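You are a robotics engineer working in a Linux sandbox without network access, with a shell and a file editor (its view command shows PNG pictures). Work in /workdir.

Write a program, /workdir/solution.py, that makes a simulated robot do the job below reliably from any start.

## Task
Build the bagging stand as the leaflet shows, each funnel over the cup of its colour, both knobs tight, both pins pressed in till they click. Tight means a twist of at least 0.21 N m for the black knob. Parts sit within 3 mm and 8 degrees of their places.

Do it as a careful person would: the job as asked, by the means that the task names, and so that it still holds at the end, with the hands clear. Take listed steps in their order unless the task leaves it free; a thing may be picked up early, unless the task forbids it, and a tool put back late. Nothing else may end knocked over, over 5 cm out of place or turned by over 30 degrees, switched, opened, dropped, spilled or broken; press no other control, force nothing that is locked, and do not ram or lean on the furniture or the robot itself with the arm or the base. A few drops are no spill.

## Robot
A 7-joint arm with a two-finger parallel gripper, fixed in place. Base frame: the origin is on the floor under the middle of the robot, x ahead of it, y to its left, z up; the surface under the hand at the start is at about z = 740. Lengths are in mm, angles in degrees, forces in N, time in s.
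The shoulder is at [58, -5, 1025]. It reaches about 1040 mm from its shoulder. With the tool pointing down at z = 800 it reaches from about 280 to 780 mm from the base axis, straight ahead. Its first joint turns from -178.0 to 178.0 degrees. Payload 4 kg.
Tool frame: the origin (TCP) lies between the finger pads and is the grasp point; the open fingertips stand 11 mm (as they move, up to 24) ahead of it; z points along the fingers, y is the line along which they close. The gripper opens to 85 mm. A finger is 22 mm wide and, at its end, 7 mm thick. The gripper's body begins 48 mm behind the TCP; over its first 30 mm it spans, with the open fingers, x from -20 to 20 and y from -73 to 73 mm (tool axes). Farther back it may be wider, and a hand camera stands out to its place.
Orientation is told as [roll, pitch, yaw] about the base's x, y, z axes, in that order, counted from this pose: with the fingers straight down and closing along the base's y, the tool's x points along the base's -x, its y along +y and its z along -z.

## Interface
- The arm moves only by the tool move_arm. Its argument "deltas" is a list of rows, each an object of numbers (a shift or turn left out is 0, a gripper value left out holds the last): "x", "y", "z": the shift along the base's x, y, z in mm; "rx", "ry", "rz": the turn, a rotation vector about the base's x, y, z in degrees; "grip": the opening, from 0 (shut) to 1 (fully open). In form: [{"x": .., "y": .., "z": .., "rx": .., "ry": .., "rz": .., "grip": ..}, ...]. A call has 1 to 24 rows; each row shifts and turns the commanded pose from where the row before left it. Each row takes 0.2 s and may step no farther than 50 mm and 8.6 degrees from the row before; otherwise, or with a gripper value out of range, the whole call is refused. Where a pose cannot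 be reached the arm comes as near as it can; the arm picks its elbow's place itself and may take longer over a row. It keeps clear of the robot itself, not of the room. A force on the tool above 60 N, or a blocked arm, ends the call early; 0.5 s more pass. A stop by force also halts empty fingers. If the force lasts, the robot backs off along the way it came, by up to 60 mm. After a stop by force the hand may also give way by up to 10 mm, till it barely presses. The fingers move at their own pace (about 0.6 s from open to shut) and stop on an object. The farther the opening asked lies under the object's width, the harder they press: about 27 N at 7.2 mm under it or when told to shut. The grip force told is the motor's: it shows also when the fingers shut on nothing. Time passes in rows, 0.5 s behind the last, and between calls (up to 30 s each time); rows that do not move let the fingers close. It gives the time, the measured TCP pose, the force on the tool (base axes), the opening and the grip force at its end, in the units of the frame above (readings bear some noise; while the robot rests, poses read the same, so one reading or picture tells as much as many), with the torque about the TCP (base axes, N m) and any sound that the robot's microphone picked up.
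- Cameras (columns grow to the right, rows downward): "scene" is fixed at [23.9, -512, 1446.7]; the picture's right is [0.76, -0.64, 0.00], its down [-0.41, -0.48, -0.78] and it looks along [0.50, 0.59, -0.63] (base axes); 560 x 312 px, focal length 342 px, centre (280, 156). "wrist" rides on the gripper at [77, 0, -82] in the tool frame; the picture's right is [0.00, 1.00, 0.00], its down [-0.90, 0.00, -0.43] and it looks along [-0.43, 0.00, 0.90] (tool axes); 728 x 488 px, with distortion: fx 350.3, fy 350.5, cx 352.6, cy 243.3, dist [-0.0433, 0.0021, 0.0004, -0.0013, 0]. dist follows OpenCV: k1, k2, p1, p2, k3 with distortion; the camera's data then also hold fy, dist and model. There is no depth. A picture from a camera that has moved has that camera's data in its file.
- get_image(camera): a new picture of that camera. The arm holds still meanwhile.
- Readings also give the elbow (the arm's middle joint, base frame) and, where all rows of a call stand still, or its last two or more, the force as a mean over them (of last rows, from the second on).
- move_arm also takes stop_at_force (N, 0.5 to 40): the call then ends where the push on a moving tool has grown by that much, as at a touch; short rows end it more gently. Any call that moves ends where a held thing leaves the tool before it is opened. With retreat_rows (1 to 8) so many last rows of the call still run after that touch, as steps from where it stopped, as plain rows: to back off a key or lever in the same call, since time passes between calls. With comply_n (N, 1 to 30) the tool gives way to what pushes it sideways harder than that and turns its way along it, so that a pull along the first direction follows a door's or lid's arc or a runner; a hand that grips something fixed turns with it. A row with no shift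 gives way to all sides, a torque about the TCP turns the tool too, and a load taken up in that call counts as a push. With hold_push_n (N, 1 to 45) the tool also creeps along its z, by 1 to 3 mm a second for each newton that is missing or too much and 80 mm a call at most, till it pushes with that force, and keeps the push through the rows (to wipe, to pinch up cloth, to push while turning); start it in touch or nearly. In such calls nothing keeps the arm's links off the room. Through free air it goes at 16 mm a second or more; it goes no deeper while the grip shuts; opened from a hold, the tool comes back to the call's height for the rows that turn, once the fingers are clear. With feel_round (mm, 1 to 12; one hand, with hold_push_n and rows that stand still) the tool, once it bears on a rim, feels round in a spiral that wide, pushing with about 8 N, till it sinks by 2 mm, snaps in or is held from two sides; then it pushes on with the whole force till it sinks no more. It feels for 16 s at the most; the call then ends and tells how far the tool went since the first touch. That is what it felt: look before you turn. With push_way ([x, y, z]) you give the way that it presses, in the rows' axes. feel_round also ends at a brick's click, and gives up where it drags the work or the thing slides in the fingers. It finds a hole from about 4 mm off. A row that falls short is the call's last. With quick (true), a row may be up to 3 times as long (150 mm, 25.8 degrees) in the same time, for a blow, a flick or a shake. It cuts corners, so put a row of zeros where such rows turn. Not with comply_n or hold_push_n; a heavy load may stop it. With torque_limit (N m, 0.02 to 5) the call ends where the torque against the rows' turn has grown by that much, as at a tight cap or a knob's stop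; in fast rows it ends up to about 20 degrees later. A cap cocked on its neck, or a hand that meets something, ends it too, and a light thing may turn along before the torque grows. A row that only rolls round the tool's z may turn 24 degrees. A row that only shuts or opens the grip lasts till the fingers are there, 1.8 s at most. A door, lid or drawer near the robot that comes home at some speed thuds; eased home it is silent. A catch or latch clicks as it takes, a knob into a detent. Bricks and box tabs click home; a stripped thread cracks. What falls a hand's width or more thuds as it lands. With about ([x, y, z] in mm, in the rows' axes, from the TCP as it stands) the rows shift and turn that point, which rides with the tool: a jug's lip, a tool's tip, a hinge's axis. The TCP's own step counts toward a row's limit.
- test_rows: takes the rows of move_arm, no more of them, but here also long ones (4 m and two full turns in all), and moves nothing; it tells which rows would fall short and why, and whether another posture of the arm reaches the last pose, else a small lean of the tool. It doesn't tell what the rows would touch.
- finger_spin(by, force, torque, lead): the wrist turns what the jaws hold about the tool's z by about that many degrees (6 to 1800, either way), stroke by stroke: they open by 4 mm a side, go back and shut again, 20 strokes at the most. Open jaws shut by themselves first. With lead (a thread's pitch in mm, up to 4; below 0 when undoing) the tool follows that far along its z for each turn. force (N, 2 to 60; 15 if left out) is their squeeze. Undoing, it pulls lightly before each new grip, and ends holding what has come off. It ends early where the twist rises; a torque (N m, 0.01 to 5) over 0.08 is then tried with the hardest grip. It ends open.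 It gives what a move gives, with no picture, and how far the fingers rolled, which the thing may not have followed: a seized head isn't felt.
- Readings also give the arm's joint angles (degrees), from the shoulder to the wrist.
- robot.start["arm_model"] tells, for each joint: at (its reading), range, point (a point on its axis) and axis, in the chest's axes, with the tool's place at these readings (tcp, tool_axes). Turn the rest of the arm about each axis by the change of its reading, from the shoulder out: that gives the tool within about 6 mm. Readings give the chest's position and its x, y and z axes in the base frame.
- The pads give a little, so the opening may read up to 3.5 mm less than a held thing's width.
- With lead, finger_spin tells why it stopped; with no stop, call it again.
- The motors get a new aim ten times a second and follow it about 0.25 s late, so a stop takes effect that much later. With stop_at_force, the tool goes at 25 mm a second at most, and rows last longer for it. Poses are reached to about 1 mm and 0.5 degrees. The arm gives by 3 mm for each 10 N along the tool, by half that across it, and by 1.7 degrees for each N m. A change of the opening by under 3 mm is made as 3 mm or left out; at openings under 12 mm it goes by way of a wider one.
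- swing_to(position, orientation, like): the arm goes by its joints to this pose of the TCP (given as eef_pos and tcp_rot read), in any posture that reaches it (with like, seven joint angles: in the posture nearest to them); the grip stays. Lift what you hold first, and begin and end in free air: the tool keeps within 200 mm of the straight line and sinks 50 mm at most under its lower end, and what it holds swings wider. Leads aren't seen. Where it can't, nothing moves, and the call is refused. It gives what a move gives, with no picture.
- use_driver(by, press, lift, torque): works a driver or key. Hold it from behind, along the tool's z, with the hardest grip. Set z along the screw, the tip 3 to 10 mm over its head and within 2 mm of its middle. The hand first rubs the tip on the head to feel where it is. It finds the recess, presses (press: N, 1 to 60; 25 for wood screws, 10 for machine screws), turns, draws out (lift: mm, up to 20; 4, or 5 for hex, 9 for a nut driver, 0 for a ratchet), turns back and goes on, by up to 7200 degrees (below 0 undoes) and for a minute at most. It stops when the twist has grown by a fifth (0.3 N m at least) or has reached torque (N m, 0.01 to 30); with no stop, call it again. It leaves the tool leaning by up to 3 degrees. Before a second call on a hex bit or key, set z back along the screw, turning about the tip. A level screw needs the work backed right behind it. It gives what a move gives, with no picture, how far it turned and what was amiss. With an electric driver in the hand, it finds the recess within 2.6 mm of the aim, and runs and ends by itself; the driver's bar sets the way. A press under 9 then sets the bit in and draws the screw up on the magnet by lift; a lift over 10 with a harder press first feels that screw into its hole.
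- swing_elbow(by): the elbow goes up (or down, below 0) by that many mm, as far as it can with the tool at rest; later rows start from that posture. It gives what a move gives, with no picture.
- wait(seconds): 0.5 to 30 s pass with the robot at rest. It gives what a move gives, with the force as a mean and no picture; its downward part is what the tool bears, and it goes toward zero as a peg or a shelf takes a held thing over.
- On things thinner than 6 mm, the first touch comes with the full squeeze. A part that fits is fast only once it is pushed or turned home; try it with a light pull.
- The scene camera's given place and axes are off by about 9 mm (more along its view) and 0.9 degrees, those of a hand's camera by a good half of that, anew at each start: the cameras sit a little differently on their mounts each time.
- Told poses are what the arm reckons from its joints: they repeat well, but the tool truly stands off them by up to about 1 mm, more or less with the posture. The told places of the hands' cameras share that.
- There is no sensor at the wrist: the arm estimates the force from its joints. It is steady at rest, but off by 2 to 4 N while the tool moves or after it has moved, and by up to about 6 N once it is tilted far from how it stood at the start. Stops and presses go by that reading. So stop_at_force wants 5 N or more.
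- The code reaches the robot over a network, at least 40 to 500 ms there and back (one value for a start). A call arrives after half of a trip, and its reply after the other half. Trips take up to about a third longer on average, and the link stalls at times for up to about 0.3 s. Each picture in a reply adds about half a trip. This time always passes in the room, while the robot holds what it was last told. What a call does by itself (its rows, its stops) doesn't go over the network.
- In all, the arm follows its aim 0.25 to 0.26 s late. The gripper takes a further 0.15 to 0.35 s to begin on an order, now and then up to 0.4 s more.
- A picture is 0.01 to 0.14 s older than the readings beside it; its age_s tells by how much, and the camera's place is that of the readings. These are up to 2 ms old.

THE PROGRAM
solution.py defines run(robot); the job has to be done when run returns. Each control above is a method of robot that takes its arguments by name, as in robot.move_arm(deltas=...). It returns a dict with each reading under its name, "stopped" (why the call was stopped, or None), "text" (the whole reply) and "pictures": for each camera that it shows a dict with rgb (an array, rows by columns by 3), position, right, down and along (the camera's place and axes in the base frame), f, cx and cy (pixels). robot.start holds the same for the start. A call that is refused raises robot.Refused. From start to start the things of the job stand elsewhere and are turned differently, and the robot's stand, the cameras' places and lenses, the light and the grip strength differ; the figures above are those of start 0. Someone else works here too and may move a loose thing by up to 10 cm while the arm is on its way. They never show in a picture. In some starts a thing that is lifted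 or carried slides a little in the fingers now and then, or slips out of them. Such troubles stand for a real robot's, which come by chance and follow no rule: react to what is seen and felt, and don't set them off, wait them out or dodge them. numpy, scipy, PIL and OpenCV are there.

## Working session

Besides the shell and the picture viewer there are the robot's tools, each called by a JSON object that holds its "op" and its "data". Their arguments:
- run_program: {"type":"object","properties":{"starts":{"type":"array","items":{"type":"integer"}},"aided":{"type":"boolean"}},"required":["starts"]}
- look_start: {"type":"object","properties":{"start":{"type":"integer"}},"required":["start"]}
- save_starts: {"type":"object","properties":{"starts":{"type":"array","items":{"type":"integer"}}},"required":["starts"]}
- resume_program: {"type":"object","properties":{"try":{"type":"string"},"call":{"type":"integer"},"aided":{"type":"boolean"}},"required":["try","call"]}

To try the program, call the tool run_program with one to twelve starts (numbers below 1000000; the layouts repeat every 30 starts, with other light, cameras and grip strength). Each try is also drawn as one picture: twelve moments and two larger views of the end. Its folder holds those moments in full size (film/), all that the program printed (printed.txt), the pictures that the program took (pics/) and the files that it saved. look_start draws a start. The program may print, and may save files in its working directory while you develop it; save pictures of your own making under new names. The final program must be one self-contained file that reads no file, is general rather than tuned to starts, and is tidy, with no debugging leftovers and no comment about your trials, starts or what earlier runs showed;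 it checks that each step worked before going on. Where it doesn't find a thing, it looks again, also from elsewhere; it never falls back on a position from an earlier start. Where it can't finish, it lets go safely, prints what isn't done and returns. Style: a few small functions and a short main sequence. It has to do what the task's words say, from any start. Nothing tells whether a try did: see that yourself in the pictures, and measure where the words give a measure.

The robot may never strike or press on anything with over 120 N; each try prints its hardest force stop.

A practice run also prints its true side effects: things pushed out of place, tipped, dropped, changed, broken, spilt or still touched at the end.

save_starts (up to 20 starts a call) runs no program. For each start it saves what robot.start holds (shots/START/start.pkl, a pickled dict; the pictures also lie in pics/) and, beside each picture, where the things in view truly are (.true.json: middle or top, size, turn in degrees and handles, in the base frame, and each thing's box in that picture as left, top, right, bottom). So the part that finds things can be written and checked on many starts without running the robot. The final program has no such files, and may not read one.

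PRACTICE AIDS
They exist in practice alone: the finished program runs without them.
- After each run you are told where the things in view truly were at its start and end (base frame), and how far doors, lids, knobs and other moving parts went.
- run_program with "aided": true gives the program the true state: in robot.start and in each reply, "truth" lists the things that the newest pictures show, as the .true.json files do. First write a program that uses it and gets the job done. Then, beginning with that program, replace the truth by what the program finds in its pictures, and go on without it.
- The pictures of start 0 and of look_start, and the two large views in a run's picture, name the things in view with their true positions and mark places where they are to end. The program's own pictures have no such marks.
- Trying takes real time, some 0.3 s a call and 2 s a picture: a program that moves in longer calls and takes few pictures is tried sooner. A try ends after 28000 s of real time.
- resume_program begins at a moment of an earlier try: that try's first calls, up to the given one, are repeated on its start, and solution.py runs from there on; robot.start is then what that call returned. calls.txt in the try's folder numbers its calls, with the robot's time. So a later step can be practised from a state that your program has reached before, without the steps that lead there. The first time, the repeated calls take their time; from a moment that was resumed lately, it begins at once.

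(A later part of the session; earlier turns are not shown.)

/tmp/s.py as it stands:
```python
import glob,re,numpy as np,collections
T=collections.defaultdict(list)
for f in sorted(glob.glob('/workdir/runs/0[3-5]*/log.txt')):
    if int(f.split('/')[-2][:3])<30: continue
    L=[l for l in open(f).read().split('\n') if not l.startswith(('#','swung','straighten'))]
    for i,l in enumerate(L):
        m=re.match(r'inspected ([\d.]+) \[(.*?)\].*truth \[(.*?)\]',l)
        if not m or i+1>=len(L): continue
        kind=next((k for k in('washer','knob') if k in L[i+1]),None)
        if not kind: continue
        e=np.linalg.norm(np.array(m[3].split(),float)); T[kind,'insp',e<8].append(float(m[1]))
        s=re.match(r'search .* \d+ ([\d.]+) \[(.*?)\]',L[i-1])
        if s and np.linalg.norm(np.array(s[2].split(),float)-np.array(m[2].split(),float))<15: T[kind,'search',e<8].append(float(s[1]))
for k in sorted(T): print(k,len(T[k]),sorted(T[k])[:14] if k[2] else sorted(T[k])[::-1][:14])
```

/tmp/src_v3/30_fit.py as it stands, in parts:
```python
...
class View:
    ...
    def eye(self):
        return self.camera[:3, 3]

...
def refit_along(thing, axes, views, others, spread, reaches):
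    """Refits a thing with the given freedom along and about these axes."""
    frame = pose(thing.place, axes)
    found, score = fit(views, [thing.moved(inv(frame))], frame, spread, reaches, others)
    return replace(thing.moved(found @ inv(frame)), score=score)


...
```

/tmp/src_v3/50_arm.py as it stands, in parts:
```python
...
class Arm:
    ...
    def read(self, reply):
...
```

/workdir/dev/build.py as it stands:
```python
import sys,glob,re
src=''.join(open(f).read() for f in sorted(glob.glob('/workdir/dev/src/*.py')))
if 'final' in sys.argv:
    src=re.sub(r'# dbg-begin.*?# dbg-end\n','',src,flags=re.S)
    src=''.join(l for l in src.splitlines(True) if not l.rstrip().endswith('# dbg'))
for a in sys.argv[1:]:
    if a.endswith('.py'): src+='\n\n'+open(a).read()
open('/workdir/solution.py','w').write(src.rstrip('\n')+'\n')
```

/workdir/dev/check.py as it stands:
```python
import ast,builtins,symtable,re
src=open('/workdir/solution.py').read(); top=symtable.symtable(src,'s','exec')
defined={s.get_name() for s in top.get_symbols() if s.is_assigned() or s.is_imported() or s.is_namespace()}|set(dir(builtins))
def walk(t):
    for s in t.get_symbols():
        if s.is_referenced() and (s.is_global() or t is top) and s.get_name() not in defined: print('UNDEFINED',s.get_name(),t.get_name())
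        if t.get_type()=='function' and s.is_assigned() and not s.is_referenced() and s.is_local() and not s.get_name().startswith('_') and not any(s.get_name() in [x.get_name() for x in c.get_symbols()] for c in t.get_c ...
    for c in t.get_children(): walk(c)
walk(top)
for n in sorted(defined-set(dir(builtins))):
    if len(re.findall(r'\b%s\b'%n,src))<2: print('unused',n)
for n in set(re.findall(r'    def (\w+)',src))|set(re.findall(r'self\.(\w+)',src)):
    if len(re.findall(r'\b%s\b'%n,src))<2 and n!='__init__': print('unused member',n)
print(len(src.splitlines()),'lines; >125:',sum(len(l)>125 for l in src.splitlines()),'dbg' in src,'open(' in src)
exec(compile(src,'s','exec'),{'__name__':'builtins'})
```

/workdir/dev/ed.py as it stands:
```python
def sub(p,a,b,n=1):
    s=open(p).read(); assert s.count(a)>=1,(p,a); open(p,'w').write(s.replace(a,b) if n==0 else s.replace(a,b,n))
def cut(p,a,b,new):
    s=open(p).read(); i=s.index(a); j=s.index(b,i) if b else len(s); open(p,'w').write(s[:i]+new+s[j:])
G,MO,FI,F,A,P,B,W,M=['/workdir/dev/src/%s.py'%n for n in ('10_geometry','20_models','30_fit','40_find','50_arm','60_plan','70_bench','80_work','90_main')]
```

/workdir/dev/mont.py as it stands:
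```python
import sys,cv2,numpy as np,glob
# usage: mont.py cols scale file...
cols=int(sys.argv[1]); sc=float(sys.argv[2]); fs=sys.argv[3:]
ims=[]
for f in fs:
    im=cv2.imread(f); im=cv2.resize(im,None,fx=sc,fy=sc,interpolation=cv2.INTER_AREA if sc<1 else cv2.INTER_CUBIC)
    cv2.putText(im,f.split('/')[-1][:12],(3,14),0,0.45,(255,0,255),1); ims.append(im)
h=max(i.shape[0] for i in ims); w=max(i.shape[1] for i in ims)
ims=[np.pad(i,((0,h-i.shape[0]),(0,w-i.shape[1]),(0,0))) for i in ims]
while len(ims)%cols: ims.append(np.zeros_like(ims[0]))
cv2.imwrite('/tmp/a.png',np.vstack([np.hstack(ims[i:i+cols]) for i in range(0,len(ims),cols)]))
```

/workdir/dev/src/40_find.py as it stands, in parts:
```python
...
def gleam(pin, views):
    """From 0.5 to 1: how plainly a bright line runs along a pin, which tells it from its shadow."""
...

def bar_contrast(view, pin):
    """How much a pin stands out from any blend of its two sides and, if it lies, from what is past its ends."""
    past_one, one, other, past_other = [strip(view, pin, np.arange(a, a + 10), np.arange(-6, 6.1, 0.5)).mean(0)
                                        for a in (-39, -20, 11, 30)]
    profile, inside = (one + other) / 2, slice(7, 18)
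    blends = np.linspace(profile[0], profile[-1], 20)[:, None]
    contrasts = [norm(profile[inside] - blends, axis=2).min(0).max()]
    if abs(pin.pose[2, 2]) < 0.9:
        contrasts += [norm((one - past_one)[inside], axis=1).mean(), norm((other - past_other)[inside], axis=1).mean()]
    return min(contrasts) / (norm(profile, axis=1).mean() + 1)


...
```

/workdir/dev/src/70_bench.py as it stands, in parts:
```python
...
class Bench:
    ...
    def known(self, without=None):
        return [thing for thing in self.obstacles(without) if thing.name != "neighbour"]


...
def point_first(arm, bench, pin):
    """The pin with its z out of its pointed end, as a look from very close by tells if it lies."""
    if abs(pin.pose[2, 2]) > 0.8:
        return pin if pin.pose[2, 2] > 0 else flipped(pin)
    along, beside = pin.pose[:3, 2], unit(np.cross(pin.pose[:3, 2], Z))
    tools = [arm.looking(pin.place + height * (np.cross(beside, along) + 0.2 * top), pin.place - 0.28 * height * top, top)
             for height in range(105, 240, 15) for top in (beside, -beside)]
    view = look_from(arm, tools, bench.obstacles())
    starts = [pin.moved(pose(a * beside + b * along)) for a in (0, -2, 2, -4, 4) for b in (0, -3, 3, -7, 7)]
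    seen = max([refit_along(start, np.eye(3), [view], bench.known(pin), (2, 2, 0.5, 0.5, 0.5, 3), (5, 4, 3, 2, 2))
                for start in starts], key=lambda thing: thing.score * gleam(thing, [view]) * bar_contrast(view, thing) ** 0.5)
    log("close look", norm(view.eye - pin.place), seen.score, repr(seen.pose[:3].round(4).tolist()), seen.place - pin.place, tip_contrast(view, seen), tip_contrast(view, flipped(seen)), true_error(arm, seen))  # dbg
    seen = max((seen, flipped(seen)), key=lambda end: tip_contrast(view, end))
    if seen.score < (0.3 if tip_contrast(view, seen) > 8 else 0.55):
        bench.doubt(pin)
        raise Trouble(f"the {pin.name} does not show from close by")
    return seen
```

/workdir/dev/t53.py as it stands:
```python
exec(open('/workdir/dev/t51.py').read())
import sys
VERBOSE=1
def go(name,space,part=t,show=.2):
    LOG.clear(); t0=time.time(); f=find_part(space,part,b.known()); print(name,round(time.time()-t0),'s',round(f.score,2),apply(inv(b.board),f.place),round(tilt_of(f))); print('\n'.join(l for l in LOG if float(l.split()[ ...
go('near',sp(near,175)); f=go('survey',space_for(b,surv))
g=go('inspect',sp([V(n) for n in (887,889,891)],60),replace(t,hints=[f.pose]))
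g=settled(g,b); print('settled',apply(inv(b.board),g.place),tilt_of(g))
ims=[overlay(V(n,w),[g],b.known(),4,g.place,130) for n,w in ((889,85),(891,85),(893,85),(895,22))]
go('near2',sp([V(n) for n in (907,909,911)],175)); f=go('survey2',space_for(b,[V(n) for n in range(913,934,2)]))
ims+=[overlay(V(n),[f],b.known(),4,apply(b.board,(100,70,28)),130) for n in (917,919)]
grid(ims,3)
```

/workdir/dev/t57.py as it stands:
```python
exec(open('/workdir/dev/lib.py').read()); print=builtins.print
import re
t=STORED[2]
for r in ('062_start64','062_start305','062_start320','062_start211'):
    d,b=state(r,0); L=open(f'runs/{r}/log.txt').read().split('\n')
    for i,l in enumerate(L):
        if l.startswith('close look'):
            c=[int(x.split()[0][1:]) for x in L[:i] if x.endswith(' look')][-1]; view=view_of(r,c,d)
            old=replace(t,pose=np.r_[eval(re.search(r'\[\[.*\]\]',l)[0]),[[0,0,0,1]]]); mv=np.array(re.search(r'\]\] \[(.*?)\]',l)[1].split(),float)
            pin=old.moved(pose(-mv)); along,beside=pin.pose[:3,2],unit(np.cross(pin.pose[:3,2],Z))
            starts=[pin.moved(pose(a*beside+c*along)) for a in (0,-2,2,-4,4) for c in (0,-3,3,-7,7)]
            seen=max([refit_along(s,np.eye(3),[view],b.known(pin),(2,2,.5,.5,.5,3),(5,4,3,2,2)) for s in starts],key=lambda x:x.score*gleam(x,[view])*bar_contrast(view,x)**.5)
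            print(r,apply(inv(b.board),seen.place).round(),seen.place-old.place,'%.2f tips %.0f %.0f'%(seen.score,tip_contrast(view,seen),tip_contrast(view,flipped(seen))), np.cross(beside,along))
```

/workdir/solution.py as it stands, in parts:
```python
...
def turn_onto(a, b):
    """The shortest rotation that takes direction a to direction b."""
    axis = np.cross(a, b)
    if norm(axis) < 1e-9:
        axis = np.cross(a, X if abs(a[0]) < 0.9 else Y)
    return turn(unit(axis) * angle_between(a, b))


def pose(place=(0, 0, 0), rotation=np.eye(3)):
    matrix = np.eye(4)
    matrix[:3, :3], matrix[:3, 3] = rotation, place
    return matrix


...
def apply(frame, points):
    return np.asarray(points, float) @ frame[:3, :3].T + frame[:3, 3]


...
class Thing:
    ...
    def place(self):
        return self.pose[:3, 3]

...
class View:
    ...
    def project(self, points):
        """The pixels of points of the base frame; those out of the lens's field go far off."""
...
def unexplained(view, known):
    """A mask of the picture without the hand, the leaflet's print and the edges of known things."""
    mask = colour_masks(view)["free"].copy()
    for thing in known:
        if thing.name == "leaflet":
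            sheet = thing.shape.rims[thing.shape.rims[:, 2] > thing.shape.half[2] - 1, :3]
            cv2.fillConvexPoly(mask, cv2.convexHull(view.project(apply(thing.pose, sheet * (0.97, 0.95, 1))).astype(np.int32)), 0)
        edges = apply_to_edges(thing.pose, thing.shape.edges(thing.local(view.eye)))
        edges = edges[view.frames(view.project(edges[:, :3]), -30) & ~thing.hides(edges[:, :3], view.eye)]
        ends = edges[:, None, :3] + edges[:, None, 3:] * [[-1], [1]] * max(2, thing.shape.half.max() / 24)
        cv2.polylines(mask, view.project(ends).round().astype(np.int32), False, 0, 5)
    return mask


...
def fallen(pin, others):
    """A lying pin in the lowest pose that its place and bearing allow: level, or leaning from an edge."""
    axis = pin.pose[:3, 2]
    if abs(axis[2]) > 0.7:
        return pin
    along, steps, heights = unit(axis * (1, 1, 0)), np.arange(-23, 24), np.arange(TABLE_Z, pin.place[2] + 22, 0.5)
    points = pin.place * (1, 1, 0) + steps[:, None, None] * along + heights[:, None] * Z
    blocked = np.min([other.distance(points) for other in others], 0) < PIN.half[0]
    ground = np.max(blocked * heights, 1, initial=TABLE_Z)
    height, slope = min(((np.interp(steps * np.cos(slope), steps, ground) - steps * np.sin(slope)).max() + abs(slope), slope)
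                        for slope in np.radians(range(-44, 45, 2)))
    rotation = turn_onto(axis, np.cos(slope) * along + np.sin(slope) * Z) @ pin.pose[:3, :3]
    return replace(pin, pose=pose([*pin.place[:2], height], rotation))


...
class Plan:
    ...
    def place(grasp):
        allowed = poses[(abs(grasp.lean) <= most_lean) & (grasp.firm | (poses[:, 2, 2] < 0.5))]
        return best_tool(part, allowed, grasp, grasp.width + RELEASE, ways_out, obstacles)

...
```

```bash
cd /workdir && cat > /tmp/e.py <<'E'
exec(open('/workdir/dev/ed.py').read())
sub(F,'''def bar_contrast(view, pin):''','''def bar_contrast(view, pin, length=10):''')
sub(F,'''np.arange(a, a + 10), np.arange(-6, 6.1, 0.5)).mean(0)
                                        for a in (-39, -20, 11, 30)]''','''np.arange(a, a + length), np.arange(-6, 6.1, 0.5)).mean(0)
                                        for a in (-29 - length, -20, 21 - length, 30)]''')
sub(B,'''    seen = max([refit_along(start, np.eye(3), [view], bench.known(pin), (2, 2, 0.5, 0.5, 0.5, 3), (5, 4, 3, 2, 2))
                for start in starts], key=lambda thing: thing.score * gleam(thing, [view]) * bar_contrast(view, thing) ** 0.5)
''','''    fits = [refit_along(start, np.eye(3), [view], bench.known(pin), (2, 2, 0.5, 0.5, 0.5, 3), (5, 4, 3, 2, 2))
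            for start in starts]
    seen = max(fits, key=lambda thing: thing.score * gleam(thing, [view]) * min(bar_contrast(view, thing, 4), 0.1))
''')
sub('/workdir/dev/t57.py','bar_contrast(view,x)**.5','min(bar_contrast(view,x,4),.1)')
sub('/workdir/dev/t57.py','np.cross(beside,along))','round(float(bar_contrast(view,seen,4)),3),round(float(bar_contrast(view,old,4)),3))')
E
python /tmp/e.py; python dev/t57.py
```

```text
062_start64 [156.  88.  21.] [0.01 0.01 0.09] 0.84 tips 7 24 0.127 0.126
062_start64 [199. 104.  12.] [9.76 5.93 0.21] 0.66 tips 8 14 0.215 0.127
062_start64 [261. 147.  30.] [ 0.14 -0.05  0.  ] 0.32 tips 3 54 0.156 0.156
062_start64 [334.  77.  11.] [10.79 -4.98  0.1 ] 0.30 tips 1 10 0.13 0.043
062_start305 [156.  87.  21.] [ 0.02 -0.    0.08] 0.74 tips 8 4 0.094 0.094
062_start320 [155.  88.  21.] [-0.07  0.21 -0.38] 0.73 tips 7 57 0.116 0.117
062_start211 [ 60. -39.  22.] [-0.01 -0.07  0.  ] 0.38 tips 9 12 0.234 0.235
```

```bash
cd /workdir && cat > /tmp/e.py <<'E'
exec(open('/workdir/dev/ed.py').read())
sub(F,'''            sheet = thing.shape.rims[thing.shape.rims[:, 2] > thing.shape.half[2] - 1, :3]
            cv2.fillConvexPoly(mask, cv2.convexHull(view.project(apply(thing.pose, sheet * (0.97, 0.95, 1))).astype(np.int32)), 0)
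''','''            sheet = thing.shape.rims[thing.shape.rims[:, 2] > thing.shape.half[2] - 1, :3] * (0.97, 0.95, 1)
            cv2.fillConvexPoly(mask, cv2.convexHull(view.project(apply(thing.pose, sheet)).astype(np.int32)), 0)
''')
sub(F,'''    height, slope = min(((np.interp(steps * np.cos(slope), steps, ground) - steps * np.sin(slope)).max() + abs(slope), slope)
                        for slope in np.radians(range(-44, 45, 2)))
    rotation = turn_onto(axis, np.cos(slope) * along + np.sin(slope) * Z) @ pin.pose[:3, :3]
    return replace(pin, pose=pose([*pin.place[:2], height], rotation))
''','''    middles = {slope: (np.interp(steps * np.cos(slope), steps, ground) - steps * np.sin(slope)).max()
               for slope in np.radians(range(-44, 45, 2))}
    slope = min(middles, key=lambda slope: middles[slope] + abs(slope))
    rotation = turn_onto(axis, np.cos(slope) * along + np.sin(slope) * Z) @ pin.pose[:3, :3]
    return replace(pin, pose=pose([*pin.place[:2], middles[slope]], rotation))
''')
E
python /tmp/e.py; grep -h "step out" runs/062*/log.txt | sort | uniq -c; python dev/t53.py | grep -v spot | sed -n 3,5p; python dev/build.py final; python dev/check.py | grep -v "unused local"; awk 'length>125{print FILENAME": "FNR": "$0}' solution.py; diff dev/final_v3.py solution.py; cp solution.py dev/final_v4.py
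```

```text
     24 step out 0 0
      1 step out 12 30
      1 step out 24 60
survey 16 s 0.61 [159.63  92.79  21.83] 115
inspect 3 s 0.63 [158.85  90.47  18.45] 112
settled [158.85  90.47  20.33] 111.99999999996413
unused run
2149 lines; >125: 0 False False
668c668
<     """A mask of the picture without the hand and without the edges of known things."""
---
>     """A mask of the picture without the hand, the leaflet's print and the edges of known things."""
670a671,673
>         if thing.name == "leaflet":
>             sheet = thing.shape.rims[thing.shape.rims[:, 2] > thing.shape.half[2] - 1, :3] * (0.97, 0.95, 1)
>             cv2.fillConvexPoly(mask, cv2.convexHull(view.project(apply(thing.pose, sheet)).astype(np.int32)), 0)
685c688
<     """The poses in which the flanks of a pin that stands on the base, the board or the table show."""
---
>     """The poses in which the flanks of a pin that stands on the base or the board show."""
696c699
<     return [[pose(feet.reshape(-1, 3)[k] + PIN.half[2] * Z)] for k in peaks(match / seen)]
---
>     return [[pose(feet.reshape(-1, 3)[k] + PIN.half[2] * Z)] for k in peaks(match / seen * (feet[..., 2] > TABLE_Z + 5))]
703c706,707
<     middles = np.array([top for top in (0, BOARD_TOP, BASE_TOP, BRIDGE_TOP) if top < space.high[2]]) - outline[:, 2].min()
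---
>     tops = [0, BOARD_TOP, BASE_TOP] + [BRIDGE_TOP] * (BRIDGE_TOP < space.high[2] and shape is not PIN)
>     middles = np.array(tops) - outline[:, 2].min()
745a750,774
> def resting(thing, others):
>     """From 0 to 1: how nearly a thing lies on something, neither in the air nor sunk in."""
>     supports = [other for other in others if other.name != "leaflet"]
>     gap = gap_under(thing, supports)
>     if thing.shape is PIN and gap < -3:
>         gap = -3 - next((lift for lift in range(1, 20, 2) if gap_under(thing.moved(pose(lift * Z)), supports) > -3), 20)
>     return np.exp(-(max(abs(gap) - (7 if thing.shape is PAD else 4), 0) / 6) ** 2)
> 
> 
> def fallen(pin, others):
>     """A lying pin in the lowest pose that its place and bearing allow: level, or leaning from an edge."""
>     axis = pin.pose[:3, 2]
>     if abs(axis[2]) > 0.7:
>         return pin
>     along, steps, heights = unit(axis * (1, 1, 0)), np.arange(-23, 24), np.arange(TABLE_Z, pin.place[2] + 22, 0.5)
>     points = pin.place * (1, 1, 0) + steps[:, None, None] * along + heights[:, None] * Z
>     blocked = np.min([other.distance(points) for other in others], 0) < PIN.half[0]
>     ground = np.max(blocked * heights, 1, initial=TABLE_Z)
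>     middles = {slope: (np.interp(steps * np.cos(slope), steps, ground) - steps * np.sin(slope)).max()
>                for slope in np.radians(range(-44, 45, 2))}
>     slope = min(middles, key=lambda slope: middles[slope] + abs(slope))
>     rotation = turn_onto(axis, np.cos(slope) * along + np.sin(slope) * Z) @ pin.pose[:3, :3]
>     return replace(pin, pose=pose([*pin.place[:2], middles[slope]], rotation))
> 
> 
799,801c828,829
<         aside = unit(np.cross(best.pose[:3, 2], Z) + 0.01 * X)
<         best = best_of([pose(step * aside) @ start for start in (best.pose, guesses[0]) for step in (0, -3, 3, -6, 6)],
<                        (3, 3, 2))
---
>         aside, starts = unit(np.cross(best.pose[:3, 2], Z) + 0.01 * X), (best.pose, guesses[0], fallen(best, others).pose)
>         best = best_of([pose(step * aside) @ start for start in starts for step in (0, -3, 3, -6, 6)], (3, 3, 2))
811c839
< def bar_contrast(view, pin):
---
> def bar_contrast(view, pin, length=10):
813,814c841,842
<     past_one, one, other, past_other = [strip(view, pin, np.arange(a, a + 10), np.arange(-6, 6.1, 0.5)).mean(0)
<                                         for a in (-39, -20, 11, 30)]
---
>     past_one, one, other, past_other = [strip(view, pin, np.arange(a, a + length), np.arange(-6, 6.1, 0.5)).mean(0)
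>                                         for a in (-29 - length, -20, 21 - length, 30)]
833c861,862
<     sure = min(sum(len(visible_edges(view, [thing], others)) for view in views) / 110, 1)
---
>     counts = [len(visible_edges(view, [thing], others)) for view in views]
>     views, sure = [view for view, count in zip(views, counts) if count > 0.7 * max(counts)], min(sum(counts) / 110, 1)
856,858c885,886
<         gap = gap_under(best, [thing for thing in others if thing.name != "leaflet"])
<         resting = np.exp(-(max(abs(gap) - (7 if part.shape is PAD else 4), 0) / 6) ** 2)
<         found.append(replace(best, score=best.score * resting * likeness(best, views, others) * (len(views) > 1)))
---
>         sure = resting(best, others) * likeness(best, views, others) * (len(views) > 1)
>         found.append(replace(best, score=best.score * sure))
865a894,896
>     def on_this_bench(guesses):
>         return part.colour or (inv(space.board) @ guesses[0])[0, 3] < BOARD.shape.half[0] + 30
> 
867,869c898,902
<         views = space.views_of(guesses[0][:3, 3])
<         rough = [refit(replace(part, pose=guess), views, [], reaches=(4, 3, 2)) for guess in guesses[:2]]
<         return max(space.merit(thing) * standing_out(thing, views, []) for thing in rough)
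---
>         spot = guesses[0][:3, 3]
>         views, others = space.views_of(spot), [thing for thing in known if thing.distance(spot) < 100]
>         starts = [replace(part, pose=guess) for guess in guesses[:2]]
>         rough = [refit(start, views, others, reaches=(4, 3, 2)) for start in [*starts, fallen(starts[0], others)]]
>         return max(space.merit(thing) * resting(thing, others) * standing_out(thing, views, others) for thing in rough)
876,877c909
<         outlines = (guesses for guesses in outline_guesses(space, part.shape, known)
<                     if part.colour or (inv(space.board) @ guesses[0])[0, 3] < BOARD.shape.half[0] + 30)
---
>         outlines = filter(on_this_bench, outline_guesses(space, part.shape, known))
879c911,912
<             outlines = sorted([*itertools.islice(outlines, 50), *upright_guesses(space, known)], key=promise, reverse=True)
---
>             upright = filter(on_this_bench, upright_guesses(space, known))
>             outlines = sorted([*itertools.islice(outlines, 60), *upright], key=promise, reverse=True)
1625c1658
<     tools = [arm.looking(pin.place + height * (Z + 0.2 * top), pin.place - 0.28 * height * top, top)
---
>     tools = [arm.looking(pin.place + height * (np.cross(beside, along) + 0.2 * top), pin.place - 0.28 * height * top, top)
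1629,1630c1662,1664
<     seen = max([refit_along(start, np.eye(3), [view], bench.known(pin), (2, 2, 0.5, 0.5, 0.5, 3), (5, 4, 3, 2, 2))
<                 for start in starts], key=lambda thing: thing.score * gleam(thing, [view]))
---
>     fits = [refit_along(start, np.eye(3), [view], bench.known(pin), (2, 2, 0.5, 0.5, 0.5, 3), (5, 4, 3, 2, 2))
>             for start in starts]
>     seen = max(fits, key=lambda thing: thing.score * gleam(thing, [view]) * min(bar_contrast(view, thing, 4), 0.1))
1632c1666
<     if seen.score < 0.3 or tip_contrast(view, seen) < 8:
---
>     if seen.score < (0.3 if tip_contrast(view, seen) > 8 else 0.55):
1644,1645c1678,1682
<     """A part that stands about upright or lies about level, set exactly so on what bears it."""
<     axis = part.pose[:3, 2]
---
>     """A part that stands about upright, lies about level or leans from an edge, set exactly so on what bears it."""
>     axis, others = part.pose[:3, 2], bench.known(part)
>     leaning = fallen(part, others) if part.shape is PIN else part
>     if leaning is not part and angle_between(leaning.pose[:3, 2], axis) < 0.7 * abs(tilt_of(leaning) - 90) - 3:
>         return leaning
1649c1686
<     rotation, others = turn_onto(axis, aim) @ part.pose[:3, :3], bench.known(part)
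---
>     rotation = turn_onto(axis, aim) @ part.pose[:3, :3]
1682c1719
<         bench.lose(part)
---
>         (bench.doubt if part.shape is PIN else bench.lose)(part)
1713a1751,1761
> def step_out(arm, obstacles):
>     """Takes the held part sideways out from under anything that overhangs it."""
>     part = np.pad(arm.held.skin(4), ((0, 0), (0, 1)))
>     both = np.r_[part, hand_skin(round(arm.width))]
>     for length, yaw in [(0, 0), *itertools.product(range(12, 61, 12), range(0, 360, 30))]:
>         way = [pose(step * turn(yaw * Z)[0]) @ arm.aim for step in range(0, length + 1, 4)]
>         if (all(room_for(raised(height)(way[-1]), part, obstacles) > 3 for height in range(10, 130, 6))
>                 and all(room_for(tool, both, obstacles) >= 0 for tool in way[1:])):
>             return arm.follow(way[1:])
> 
> 
1726a1775,1776
>     if part.shape is PIN and arm.width < 1.5:
>         bench.false_leads.append(part.place)
1730a1781,1782
>     if part.shape is PIN:
>         step_out(arm, bench.obstacles())
```

{"op": "run_program", "data": {"starts": [1028,1029,1030,1031]}}

```text
start 1028: the program ran to its end; ended at 1003 s after 543 calls; force stops 0; side effects: none; picture: runs/063_start1028/film.png
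truly, at the start (base frame, mm): funnel bridge middle [360.0, 130.0, 765.0], turned -90.0 degrees; blue catch cup middle [341.0, 548.0, 760.0], turned 12.0 degrees; blue stand funnel middle [661.0, 468.0, 770.0], turned 129.0 degrees; yellow catch cup middle [580.0, 335.0, 777.0], turned -90.0 degrees; yellow stand funnel middle [483.0, 388.0, 779.0], turned -106.0 degrees; red catch cup middle [309.0, 336.0, 775.0], turned 133.0 degrees; red stand funnel middle [501.0, 548.0, 761.0], turned 122.0 degrees; spacer tube middle [607.0, -37.0, 784.0], turned 110.0 degrees; thick washer middle [735.0, -242.0, 744.0], turned 45.0 degrees; spacer tube middle [538.0, -137.0, 784.0], turned 109.0 degrees; thick washer middle [727.0, -131.0, 744.0], turned 14.0 degrees; bag pad middle [350.0, -130.0, 762.0], turned -90.0 degrees; brass keeper bar middle [454.0, -255.0, 751.0], turned 54.0 degrees; black knob middle [556.0, -44.0, 758.0], turned -7.0 degrees; black knob middle [418.0, -142.0, 758.0], turned -98.0 degrees; bag pin middle [590.0, -158.0, 777.0], turned -90.0 degrees
truly, at the end (base frame, mm): funnel bridge middle [558.0, 131.0, 839.0], turned -90.0 degrees; blue catch cup middle [558.0, 203.0, 779.0], turned 118.0 degrees; blue stand funnel middle [558.0, 203.0, 853.0], turned 143.0 degrees; yellow catch cup middle [559.0, 131.0, 779.0], turned -102.0 degrees; yellow stand funnel middle [558.0, 131.0, 853.0], turned -108.0 degrees; red catch cup middle [558.0, 59.0, 779.0], turned 134.0 degrees; red stand funnel middle [558.0, 60.0, 853.0], turned 59.0 degrees; spacer tube middle [558.0, 255.0, 800.0], turned 168.0 degrees; thick washer middle [557.0, 7.0, 847.0], turned 7.0 degrees; spacer tube middle [559.0, 7.0, 800.0], turned 120.0 degrees; thick washer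 middle [558.0, 254.0, 847.0], turned 153.0 degrees; bag pad middle [472.0, 131.0, 770.0], turned -90.0 degrees; brass keeper bar middle [471.0, 191.0, 782.0], turned -90.0 degrees; black knob middle [558.0, 7.0, 860.0], turned 57.0 degrees; black knob middle [558.0, 255.0, 860.0], turned -60.0 degrees; bag pin middle [488.0, 191.0, 779.0], turned -59.0 degrees
the keeper is not in the fingers; trying again
The stand is built.

start 1029: the program ran to its end; ended at 904 s after 471 calls; force stops 0; side effects: none; picture: runs/063_start1029/film.png
truly, at the start (base frame, mm): funnel bridge middle [360.0, 130.0, 765.0], turned -90.0 degrees; blue catch cup middle [490.0, 335.0, 777.0], turned -90.0 degrees; blue stand funnel middle [675.0, 447.0, 770.0], turned 122.0 degrees; yellow catch cup middle [580.0, 335.0, 777.0], turned -90.0 degrees; yellow stand funnel middle [376.0, 475.0, 779.0], turned -64.0 degrees; red catch cup middle [330.0, 343.0, 775.0], turned 82.0 degrees; red stand funnel middle [482.0, 470.0, 780.0], turned -124.0 degrees; spacer tube middle [654.0, 176.0, 757.0], turned -86.0 degrees; thick washer middle [634.0, -65.0, 744.0], turned 124.0 degrees; spacer tube middle [750.0, -216.0, 775.0], turned -71.0 degrees; thick washer middle [669.0, -173.0, 744.0], turned -124.0 degrees; bag pad middle [350.0, -130.0, 762.0], turned -90.0 degrees; brass keeper bar middle [424.0, -149.0, 755.0], turned 161.0 degrees; black knob middle [544.0, -76.0, 758.0], turned 73.0 degrees; black knob middle [452.0, -237.0, 758.0], turned -31.0 degrees; bag pin middle [590.0, -158.0, 777.0], turned -90.0 degrees
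truly, at the end (base frame, mm): funnel bridge middle [558.0, 130.0, 839.0], turned -90.0 degrees; blue catch cup middle [558.0, 201.0, 779.0], turned -69.0 degrees; blue stand funnel middle [558.0, 203.0, 853.0], turned 125.0 degrees; yellow catch cup middle [557.0, 130.0, 779.0], turned -110.0 degrees; yellow stand funnel middle [557.0, 130.0, 853.0], turned -81.0 degrees; red catch cup middle [558.0, 58.0, 779.0], turned 95.0 degrees; red stand funnel middle [558.0, 58.0, 853.0], turned -124.0 degrees; spacer tube middle [558.0, 6.0, 800.0], turned 14.0 degrees; spacer tube middle [558.0, 254.0, 800.0], turned -25.0 degrees; thick washer middle [558.0, 254.0, 847.0], turned -84.0 degrees; bag pad middle [474.0, 130.0, 770.0], turned -89.0 degrees; brass keeper bar middle [473.0, 190.0, 782.0], turned -90.0 degrees; black knob middle [558.0, 6.0, 860.0], turned 18.0 degrees; black knob middle [558.0, 254.0, 860.0], turned 15.0 degrees; bag pin middle [488.0, 190.0, 779.0], turned -61.0 degrees; bag pin middle [456.0, 190.0, 779.0], turned -30.0 degrees
the right tube is not where it was; trying again
The stand is built.

start 1030: the program ran to its end; ended at 1755 s after 802 calls; force stops 0; side effects: none; picture: runs/063_start1030/film.png
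truly, at the start (base frame, mm): funnel bridge middle [304.0, 276.0, 765.0], turned -45.0 degrees; blue catch cup middle [115.0, 383.0, 775.0], turned 37.0 degrees; blue stand funnel middle [330.0, 708.0, 770.0], turned 46.0 degrees; yellow catch cup middle [315.0, 576.0, 777.0], turned -45.0 degrees; yellow stand funnel middle [32.0, 468.0, 779.0], turned -114.0 degrees; red catch cup middle [28.0, 593.0, 760.0], turned -134.0 degrees; red stand funnel middle [157.0, 693.0, 761.0], turned -55.0 degrees; spacer tube middle [641.0, 303.0, 784.0], turned -101.0 degrees; thick washer middle [584.0, 370.0, 750.0], turned 131.0 degrees; spacer tube middle [735.0, 251.0, 775.0], turned -147.0 degrees; thick washer middle [747.0, 346.0, 744.0], turned 12.0 degrees; bag pad middle [481.0, 85.0, 762.0], turned -45.0 degrees; brass keeper bar middle [351.0, 128.0, 751.0], turned -118.0 degrees; black knob middle [818.0, 404.0, 749.0], turned 37.0 degrees; black knob middle [287.0, 195.0, 752.0], turned 170.0 degrees; bag pin middle [670.0, 235.0, 777.0], turned -45.0 degrees
truly, at the end (base frame, mm): funnel bridge middle [444.0, 417.0, 839.0], turned -45.0 degrees; blue catch cup middle [394.0, 468.0, 779.0], turned 67.0 degrees; blue stand funnel middle [393.0, 468.0, 853.0], turned 61.0 degrees; yellow catch cup middle [443.0, 417.0, 779.0], turned -66.0 degrees; yellow stand funnel middle [444.0, 417.0, 853.0], turned -122.0 degrees; red catch cup middle [494.0, 366.0, 779.0], turned -37.0 degrees; red stand funnel middle [495.0, 366.0, 853.0], turned -95.0 degrees; spacer tube middle [532.0, 329.0, 800.0], turned -99.0 degrees; thick washer middle [357.0, 505.0, 847.0], turned 129.0 degrees; spacer tube middle [357.0, 505.0, 800.0], turned -102.0 degrees; bag pad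 middle [382.0, 357.0, 770.0], turned -45.0 degrees; brass keeper bar middle [341.0, 399.0, 782.0], turned 136.0 degrees; black knob middle [531.0, 329.0, 860.0], turned -50.0 degrees; black knob middle [356.0, 505.0, 860.0], turned -66.0 degrees; bag pin middle [352.0, 410.0, 779.0], turned 29.0 degrees; bag pin middle [329.0, 388.0, 780.0], turned 23.0 degrees
stopped on the way: stopped in row 8: the held thing left the tool; the commanded pose is now the measured one; trying again
the far pin is not in the fingers; trying again
stopped on the way: stopped in row 9: the held thing left the tool; the commanded pose is now the measured one; trying again
the far pin is not in the fingers; trying again
the far pin does not click and is taken to be upside down; trying again
stopped on the way: stopped in row 1: the held thing left the tool; the commanded pose is now the measured one; trying again
the pad has shifted in the fingers; trying again
The stand is built.

start 1031: the program ran to its end; ended at 1088 s after 584 calls; force stops 0; side effects: none; picture: runs/063_start1031/film.png
truly, at the start (base frame, mm): funnel bridge middle [269.0, 382.0, 765.0], turned -45.0 degrees; blue catch cup middle [131.0, 408.0, 770.0], turned 82.0 degrees; blue stand funnel middle [237.0, 845.0, 770.0], turned 172.0 degrees; yellow catch cup middle [279.0, 682.0, 777.0], turned -45.0 degrees; yellow stand funnel middle [117.0, 506.0, 779.0], turned -114.0 degrees; red catch cup middle [-39.0, 663.0, 760.0], turned 51.0 degrees; red stand funnel middle [129.0, 723.0, 780.0], turned -117.0 degrees; spacer tube middle [535.0, 375.0, 784.0], turned -29.0 degrees; thick washer middle [654.0, 421.0, 744.0], turned -177.0 degrees; spacer tube middle [721.0, 344.0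, 775.0], turned 44.0 degrees; thick washer middle [601.0, 357.0, 753.0], turned 81.0 degrees; bag pad middle [445.0, 191.0, 762.0], turned -45.0 degrees; brass keeper bar middle [293.0, 252.0, 752.0], turned 98.0 degrees; black knob middle [675.0, 245.0, 752.0], turned -131.0 degrees; black knob middle [530.0, 191.0, 758.0], turned 69.0 degrees; bag pin middle [635.0, 341.0, 777.0], turned -45.0 degrees
truly, at the end (base frame, mm): funnel bridge middle [409.0, 523.0, 839.0], turned -45.0 degrees; blue catch cup middle [358.0, 573.0, 779.0], turned 66.0 degrees; blue stand funnel middle [358.0, 574.0, 853.0], turned -178.0 degrees; yellow catch cup middle [409.0, 522.0, 779.0], turned -58.0 degrees; yellow stand funnel middle [409.0, 522.0, 853.0], turned -101.0 degrees; red catch cup middle [460.0, 471.0, 779.0], turned -60.0 degrees; red stand funnel middle [460.0, 472.0, 853.0], turned -116.0 degrees; spacer tube middle [497.0, 434.0, 800.0], turned 14.0 degrees; thick washer middle [321.0, 610.0, 847.0], turned -165.0 degrees; spacer tube middle [322.0, 610.0, 800.0], turned 77.0 degrees; bag pad middle [347.0, 462.0, 770.0], turned -45.0 degrees; brass keeper bar middle [306.0, 504.0, 782.0], turned -45.0 degrees; black knob middle [321.0, 610.0, 860.0], turned -56.0 degrees; black knob middle [496.0, 434.0, 860.0], turned 74.0 degrees; bag pin middle [317.0, 515.0, 779.0], turned -16.0 degrees; bag pin middle [294.0, 493.0, 779.0], turned 15.0 degrees
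the right washer is not in the fingers; trying again
The stand is built.
```

View /workdir/runs/063_start1030/film.png

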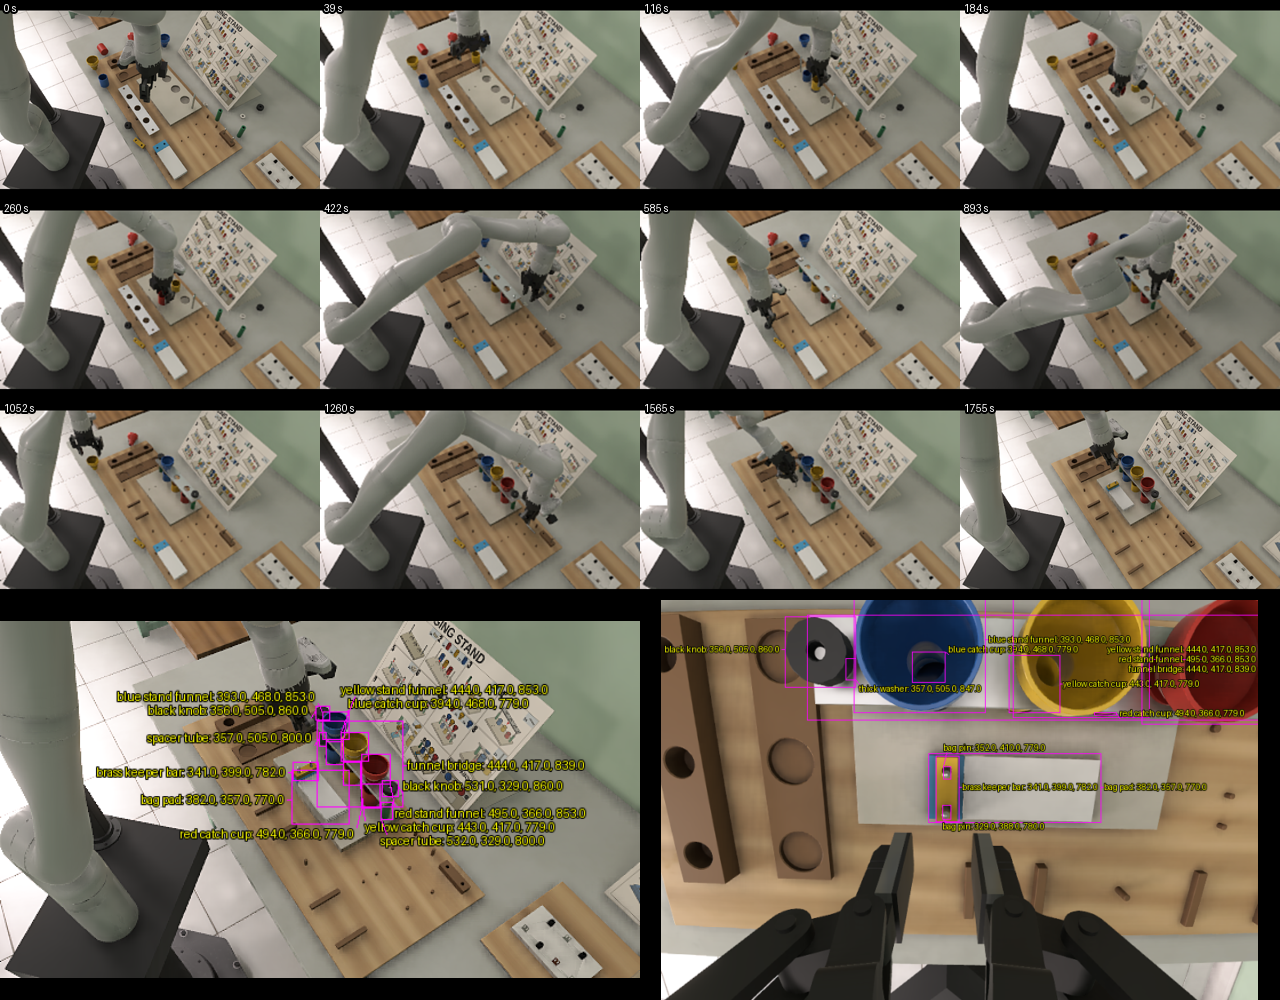

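```bash
cd /workdir && cmp solution.py dev/final_v4.py && echo same
```

```text
same
```

{"op": "run_program", "data": {"starts": [1032,1033,1034,1035]}}

```text
start 1032: the program ran to its end; ended at 1083 s after 499 calls; force stops 0; side effects: none; picture: runs/064_start1032/film.png
truly, at the start (base frame, mm): funnel bridge middle [269.0, 311.0, 765.0], turned -45.0 degrees; blue catch cup middle [89.0, 443.0, 775.0], turned -145.0 degrees; blue stand funnel middle [258.0, 711.0, 770.0], turned -178.0 degrees; yellow catch cup middle [111.0, 745.0, 760.0], turned -141.0 degrees; yellow stand funnel middle [93.0, 614.0, 780.0], turned -26.0 degrees; red catch cup middle [152.0, 484.0, 777.0], turned -45.0 degrees; red stand funnel middle [18.0, 489.0, 779.0], turned -45.0 degrees; spacer tube middle [702.0, 332.0, 775.0], turned -33.0 degrees; thick washer middle [540.0, 279.0, 753.0], turned 165.0 degrees; spacer tube middle [637.0, 308.0, 784.0], turned 3.0 degrees; thick washer middle [598.0, 235.0, 753.0], turned -38.0 degrees; bag pad middle [445.0, 120.0, 762.0], turned -45.0 degrees; brass keeper bar middle [561.0, 124.0, 755.0], turned -54.0 degrees; black knob middle [743.0, 428.0, 749.0], turned -101.0 degrees; black knob middle [618.0, 190.0, 758.0], turned 2.0 degrees; bag pin middle [635.0, 270.0, 777.0], turned -45.0 degrees
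truly, at the end (base frame, mm): funnel bridge middle [409.0, 451.0, 839.0], turned -45.0 degrees; blue catch cup middle [358.0, 501.0, 779.0], turned -133.0 degrees; blue stand funnel middle [357.0, 502.0, 853.0], turned -168.0 degrees; yellow catch cup middle [409.0, 450.0, 779.0], turned -26.0 degrees; yellow stand funnel middle [408.0, 451.0, 853.0], turned 14.0 degrees; red catch cup middle [459.0, 400.0, 779.0], turned -24.0 degrees; red stand funnel middle [459.0, 400.0, 853.0], turned -56.0 degrees; spacer tube middle [321.0, 539.0, 800.0], turned -7.0 degrees; spacer tube middle [496.0, 362.0, 800.0], turned 8.0 degrees; thick washer middle [322.0, 539.0, 847.0], turned -74.0 degrees; bag pad middle [346.0, 390.0, 770.0], turned -45.0 degrees; brass keeper bar middle [306.0, 433.0, 782.0], turned -45.0 degrees; black knob middle [321.0, 538.0, 860.0], turned -74.0 degrees; black knob middle [496.0, 362.0, 860.0], turned 19.0 degrees; bag pin middle [317.0, 444.0, 779.0], turned -16.0 degrees; bag pin middle [294.0, 421.0, 779.0], turned 36.0 degrees
The stand is built.

start 1033: the program ran to its end; ended at 966 s after 521 calls; force stops 0; side effects: none; picture: runs/064_start1033/film.png
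truly, at the start (base frame, mm): funnel bridge middle [360.0, 130.0, 765.0], turned -90.0 degrees; blue catch cup middle [490.0, 335.0, 777.0], turned -90.0 degrees; blue stand funnel middle [573.0, 480.0, 779.0], turned -104.0 degrees; yellow catch cup middle [652.0, 477.0, 766.0], turned 24.0 degrees; yellow stand funnel middle [347.0, 529.0, 761.0], turned -143.0 degrees; red catch cup middle [319.0, 377.0, 775.0], turned 49.0 degrees; red stand funnel middle [416.0, 520.0, 761.0], turned 130.0 degrees; spacer tube middle [693.0, -109.0, 775.0], turned -151.0 degrees; thick washer middle [595.0, -244.0, 750.0], turned -162.0 degrees; spacer tube middle [810.0, -142.0, 775.0], turned 64.0 degrees; thick washer middle [616.0, -127.0, 753.0], turned 168.0 degrees; bag pad middle [350.0, -130.0, 762.0], turned -90.0 degrees; brass keeper bar middle [463.0, -67.0, 755.0], turned 53.0 degrees; black knob middle [545.0, -214.0, 758.0], turned 167.0 degrees; black knob middle [470.0, -129.0, 758.0], turned -44.0 degrees; bag pin middle [590.0, -158.0, 777.0], turned -90.0 degrees
truly, at the end (base frame, mm): funnel bridge middle [558.0, 130.0, 839.0], turned -90.0 degrees; blue catch cup middle [557.0, 202.0, 779.0], turned -69.0 degrees; blue stand funnel middle [558.0, 203.0, 853.0], turned -108.0 degrees; yellow catch cup middle [558.0, 129.0, 779.0], turned 11.0 degrees; yellow stand funnel middle [557.0, 130.0, 853.0], turned 154.0 degrees; red catch cup middle [557.0, 58.0, 779.0], turned 49.0 degrees; red stand funnel middle [557.0, 58.0, 853.0], turned 104.0 degrees; spacer tube middle [558.0, 254.0, 800.0], turned -118.0 degrees; thick washer middle [557.0, 5.0, 847.0], turned 123.0 degrees; spacer tube middle [557.0, 6.0, 800.0], turned 76.0 degrees; thick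 washer middle [557.0, 254.0, 847.0], turned 172.0 degrees; bag pad middle [471.0, 131.0, 770.0], turned -90.0 degrees; brass keeper bar middle [471.0, 190.0, 782.0], turned -90.0 degrees; black knob middle [557.0, 6.0, 860.0], turned 167.0 degrees; black knob middle [558.0, 254.0, 860.0], turned 3.0 degrees; bag pin middle [487.0, 190.0, 779.0], turned -60.0 degrees
the right washer is not in the fingers; trying again
The stand is built.

start 1034: the program ran to its end; ended at 1128 s after 581 calls; force stops 0; side effects: none; picture: runs/064_start1034/film.png
truly, at the start (base frame, mm): funnel bridge middle [304.0, 276.0, 765.0], turned -45.0 degrees; blue catch cup middle [251.0, 513.0, 777.0], turned -45.0 degrees; blue stand funnel middle [228.0, 764.0, 761.0], turned -168.0 degrees; yellow catch cup middle [315.0, 576.0, 777.0], turned -45.0 degrees; yellow stand funnel middle [106.0, 467.0, 780.0], turned -60.0 degrees; red catch cup middle [149.0, 377.0, 775.0], turned -159.0 degrees; red stand funnel middle [146.0, 624.0, 779.0], turned -128.0 degrees; spacer tube middle [681.0, 152.0, 784.0], turned 82.0 degrees; thick washer middle [696.0, 258.0, 750.0], turned -151.0 degrees; spacer tube middle [614.0, 201.0, 784.0], turned -6.0 degrees; thick washer middle [609.0, 319.0, 753.0], turned -46.0 degrees; bag pad middle [481.0, 85.0, 762.0], turned -45.0 degrees; brass keeper bar middle [622.0, 56.0, 750.0], turned 136.0 degrees; black knob middle [767.0, 217.0, 754.0], turned 133.0 degrees; black knob middle [513.0, 190.0, 758.0], turned 173.0 degrees
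truly, at the end (base frame, mm): funnel bridge middle [444.0, 416.0, 839.0], turned -45.0 degrees; blue catch cup middle [392.0, 466.0, 779.0], turned -13.0 degrees; blue stand funnel middle [392.0, 468.0, 853.0], turned 67.0 degrees; yellow catch cup middle [444.0, 417.0, 779.0], turned -73.0 degrees; yellow stand funnel middle [444.0, 417.0, 853.0], turned -54.0 degrees; red catch cup middle [496.0, 365.0, 779.0], turned 108.0 degrees; red stand funnel middle [495.0, 365.0, 853.0], turned 146.0 degrees; spacer tube middle [356.0, 504.0, 800.0], turned 129.0 degrees; thick washer middle [357.0, 504.0, 847.0], turned -165.0 degrees; spacer tube middle [531.0, 328.0, 800.0], turned 13.0 degrees; bag pad middle [382.0, 355.0, 770.0], turned -46.0 degrees; brass keeper bar middle [340.0, 397.0, 782.0], turned 136.0 degrees; black knob middle [356.0, 503.0, 860.0], turned 170.0 degrees; bag pin middle [351.0, 409.0, 779.0], turned 1.0 degrees; bag pin middle [329.0, 386.0, 779.0], turned 32.0 degrees; bagging stand work board middle [375.0, 347.0, 755.0], turned -45.0 degrees
The stand is built.

start 1035: the program ran to its end; ended at 1211 s after 550 calls; force stops 0; side effects: none; picture: runs/064_start1035/film.png
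truly, at the start (base frame, mm): funnel bridge middle [339.0, 311.0, 765.0], turned -45.0 degrees; blue catch cup middle [286.0, 548.0, 777.0], turned -45.0 degrees; blue stand funnel middle [296.0, 750.0, 770.0], turned -114.0 degrees; yellow catch cup middle [350.0, 612.0, 777.0], turned -45.0 degrees; yellow stand funnel middle [109.0, 460.0, 779.0], turned 50.0 degrees; red catch cup middle [266.0, 277.0, 771.0], turned -2.0 degrees; red stand funnel middle [219.0, 615.0, 781.0], turned -45.0 degrees; spacer tube middle [610.0, 315.0, 784.0], turned -15.0 degrees; thick washer middle [724.0, 371.0, 744.0], turned -124.0 degrees; spacer tube middle [682.0, 403.0, 749.0], turned 124.0 degrees; thick washer middle [633.0, 258.0, 753.0], turned -45.0 degrees; bag pad middle [516.0, 120.0, 762.0], turned -45.0 degrees; brass keeper bar middle [506.0, 220.0, 755.0], turned 45.0 degrees; black knob middle [792.0, 375.0, 749.0], turned -128.0 degrees; black knob middle [323.0, 226.0, 752.0], turned -78.0 degrees; bag pin middle [706.0, 270.0, 777.0], turned -45.0 degrees
truly, at the end (base frame, mm): funnel bridge middle [479.0, 451.0, 839.0], turned -45.0 degrees; blue catch cup middle [429.0, 502.0, 779.0], turned -12.0 degrees; blue stand funnel middle [429.0, 503.0, 853.0], turned -96.0 degrees; yellow catch cup middle [480.0, 451.0, 779.0], turned -63.0 degrees; yellow stand funnel middle [479.0, 451.0, 853.0], turned 55.0 degrees; red catch cup middle [531.0, 400.0, 779.0], turned 32.0 degrees; red stand funnel middle [531.0, 400.0, 853.0], turned -121.0 degrees; spacer tube middle [568.0, 363.0, 800.0], turned 15.0 degrees; spacer tube middle [392.0, 539.0, 800.0], turned -149.0 degrees; thick washer middle [392.0, 538.0, 847.0], turned -15.0 degrees; bag pad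 middle [418.0, 390.0, 770.0], turned -46.0 degrees; brass keeper bar middle [377.0, 433.0, 782.0], turned 135.0 degrees; black knob middle [392.0, 539.0, 860.0], turned -126.0 degrees; black knob middle [567.0, 363.0, 860.0], turned -145.0 degrees; bag pin middle [388.0, 444.0, 779.0], turned -15.0 degrees; bag pin middle [365.0, 421.0, 779.0], turned 2.0 degrees
The stand is built.
```

View /workdir/runs/064_start1034/film.png

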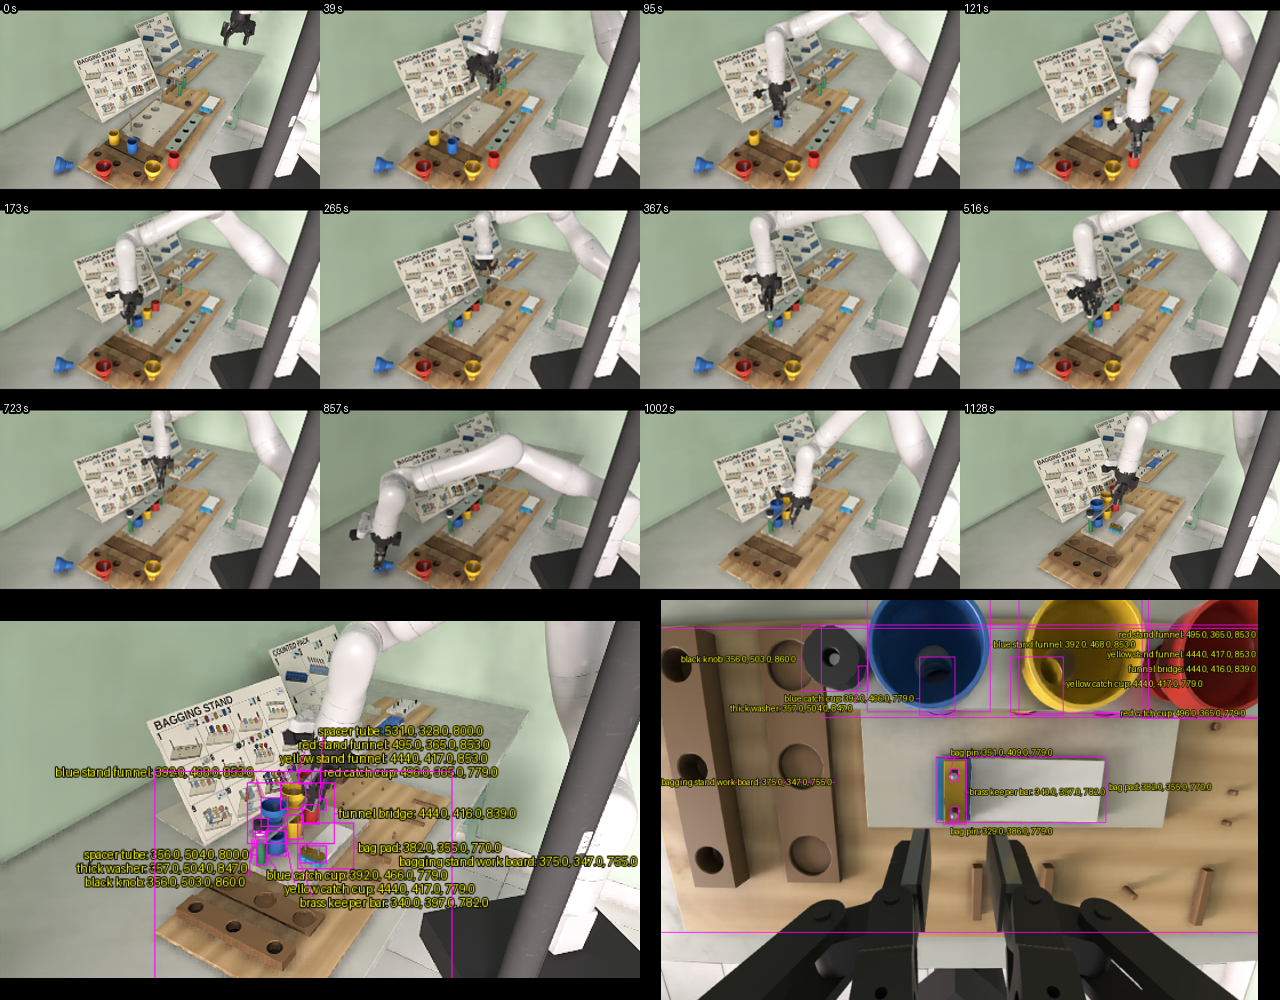

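```bash
cd /workdir; cd runs/064_start1034/pics && python /workdir/dev/mont.py 4 0.5 $(ls | grep wrist.png | sort -n | tail -20)
```

```text
(no output)
```

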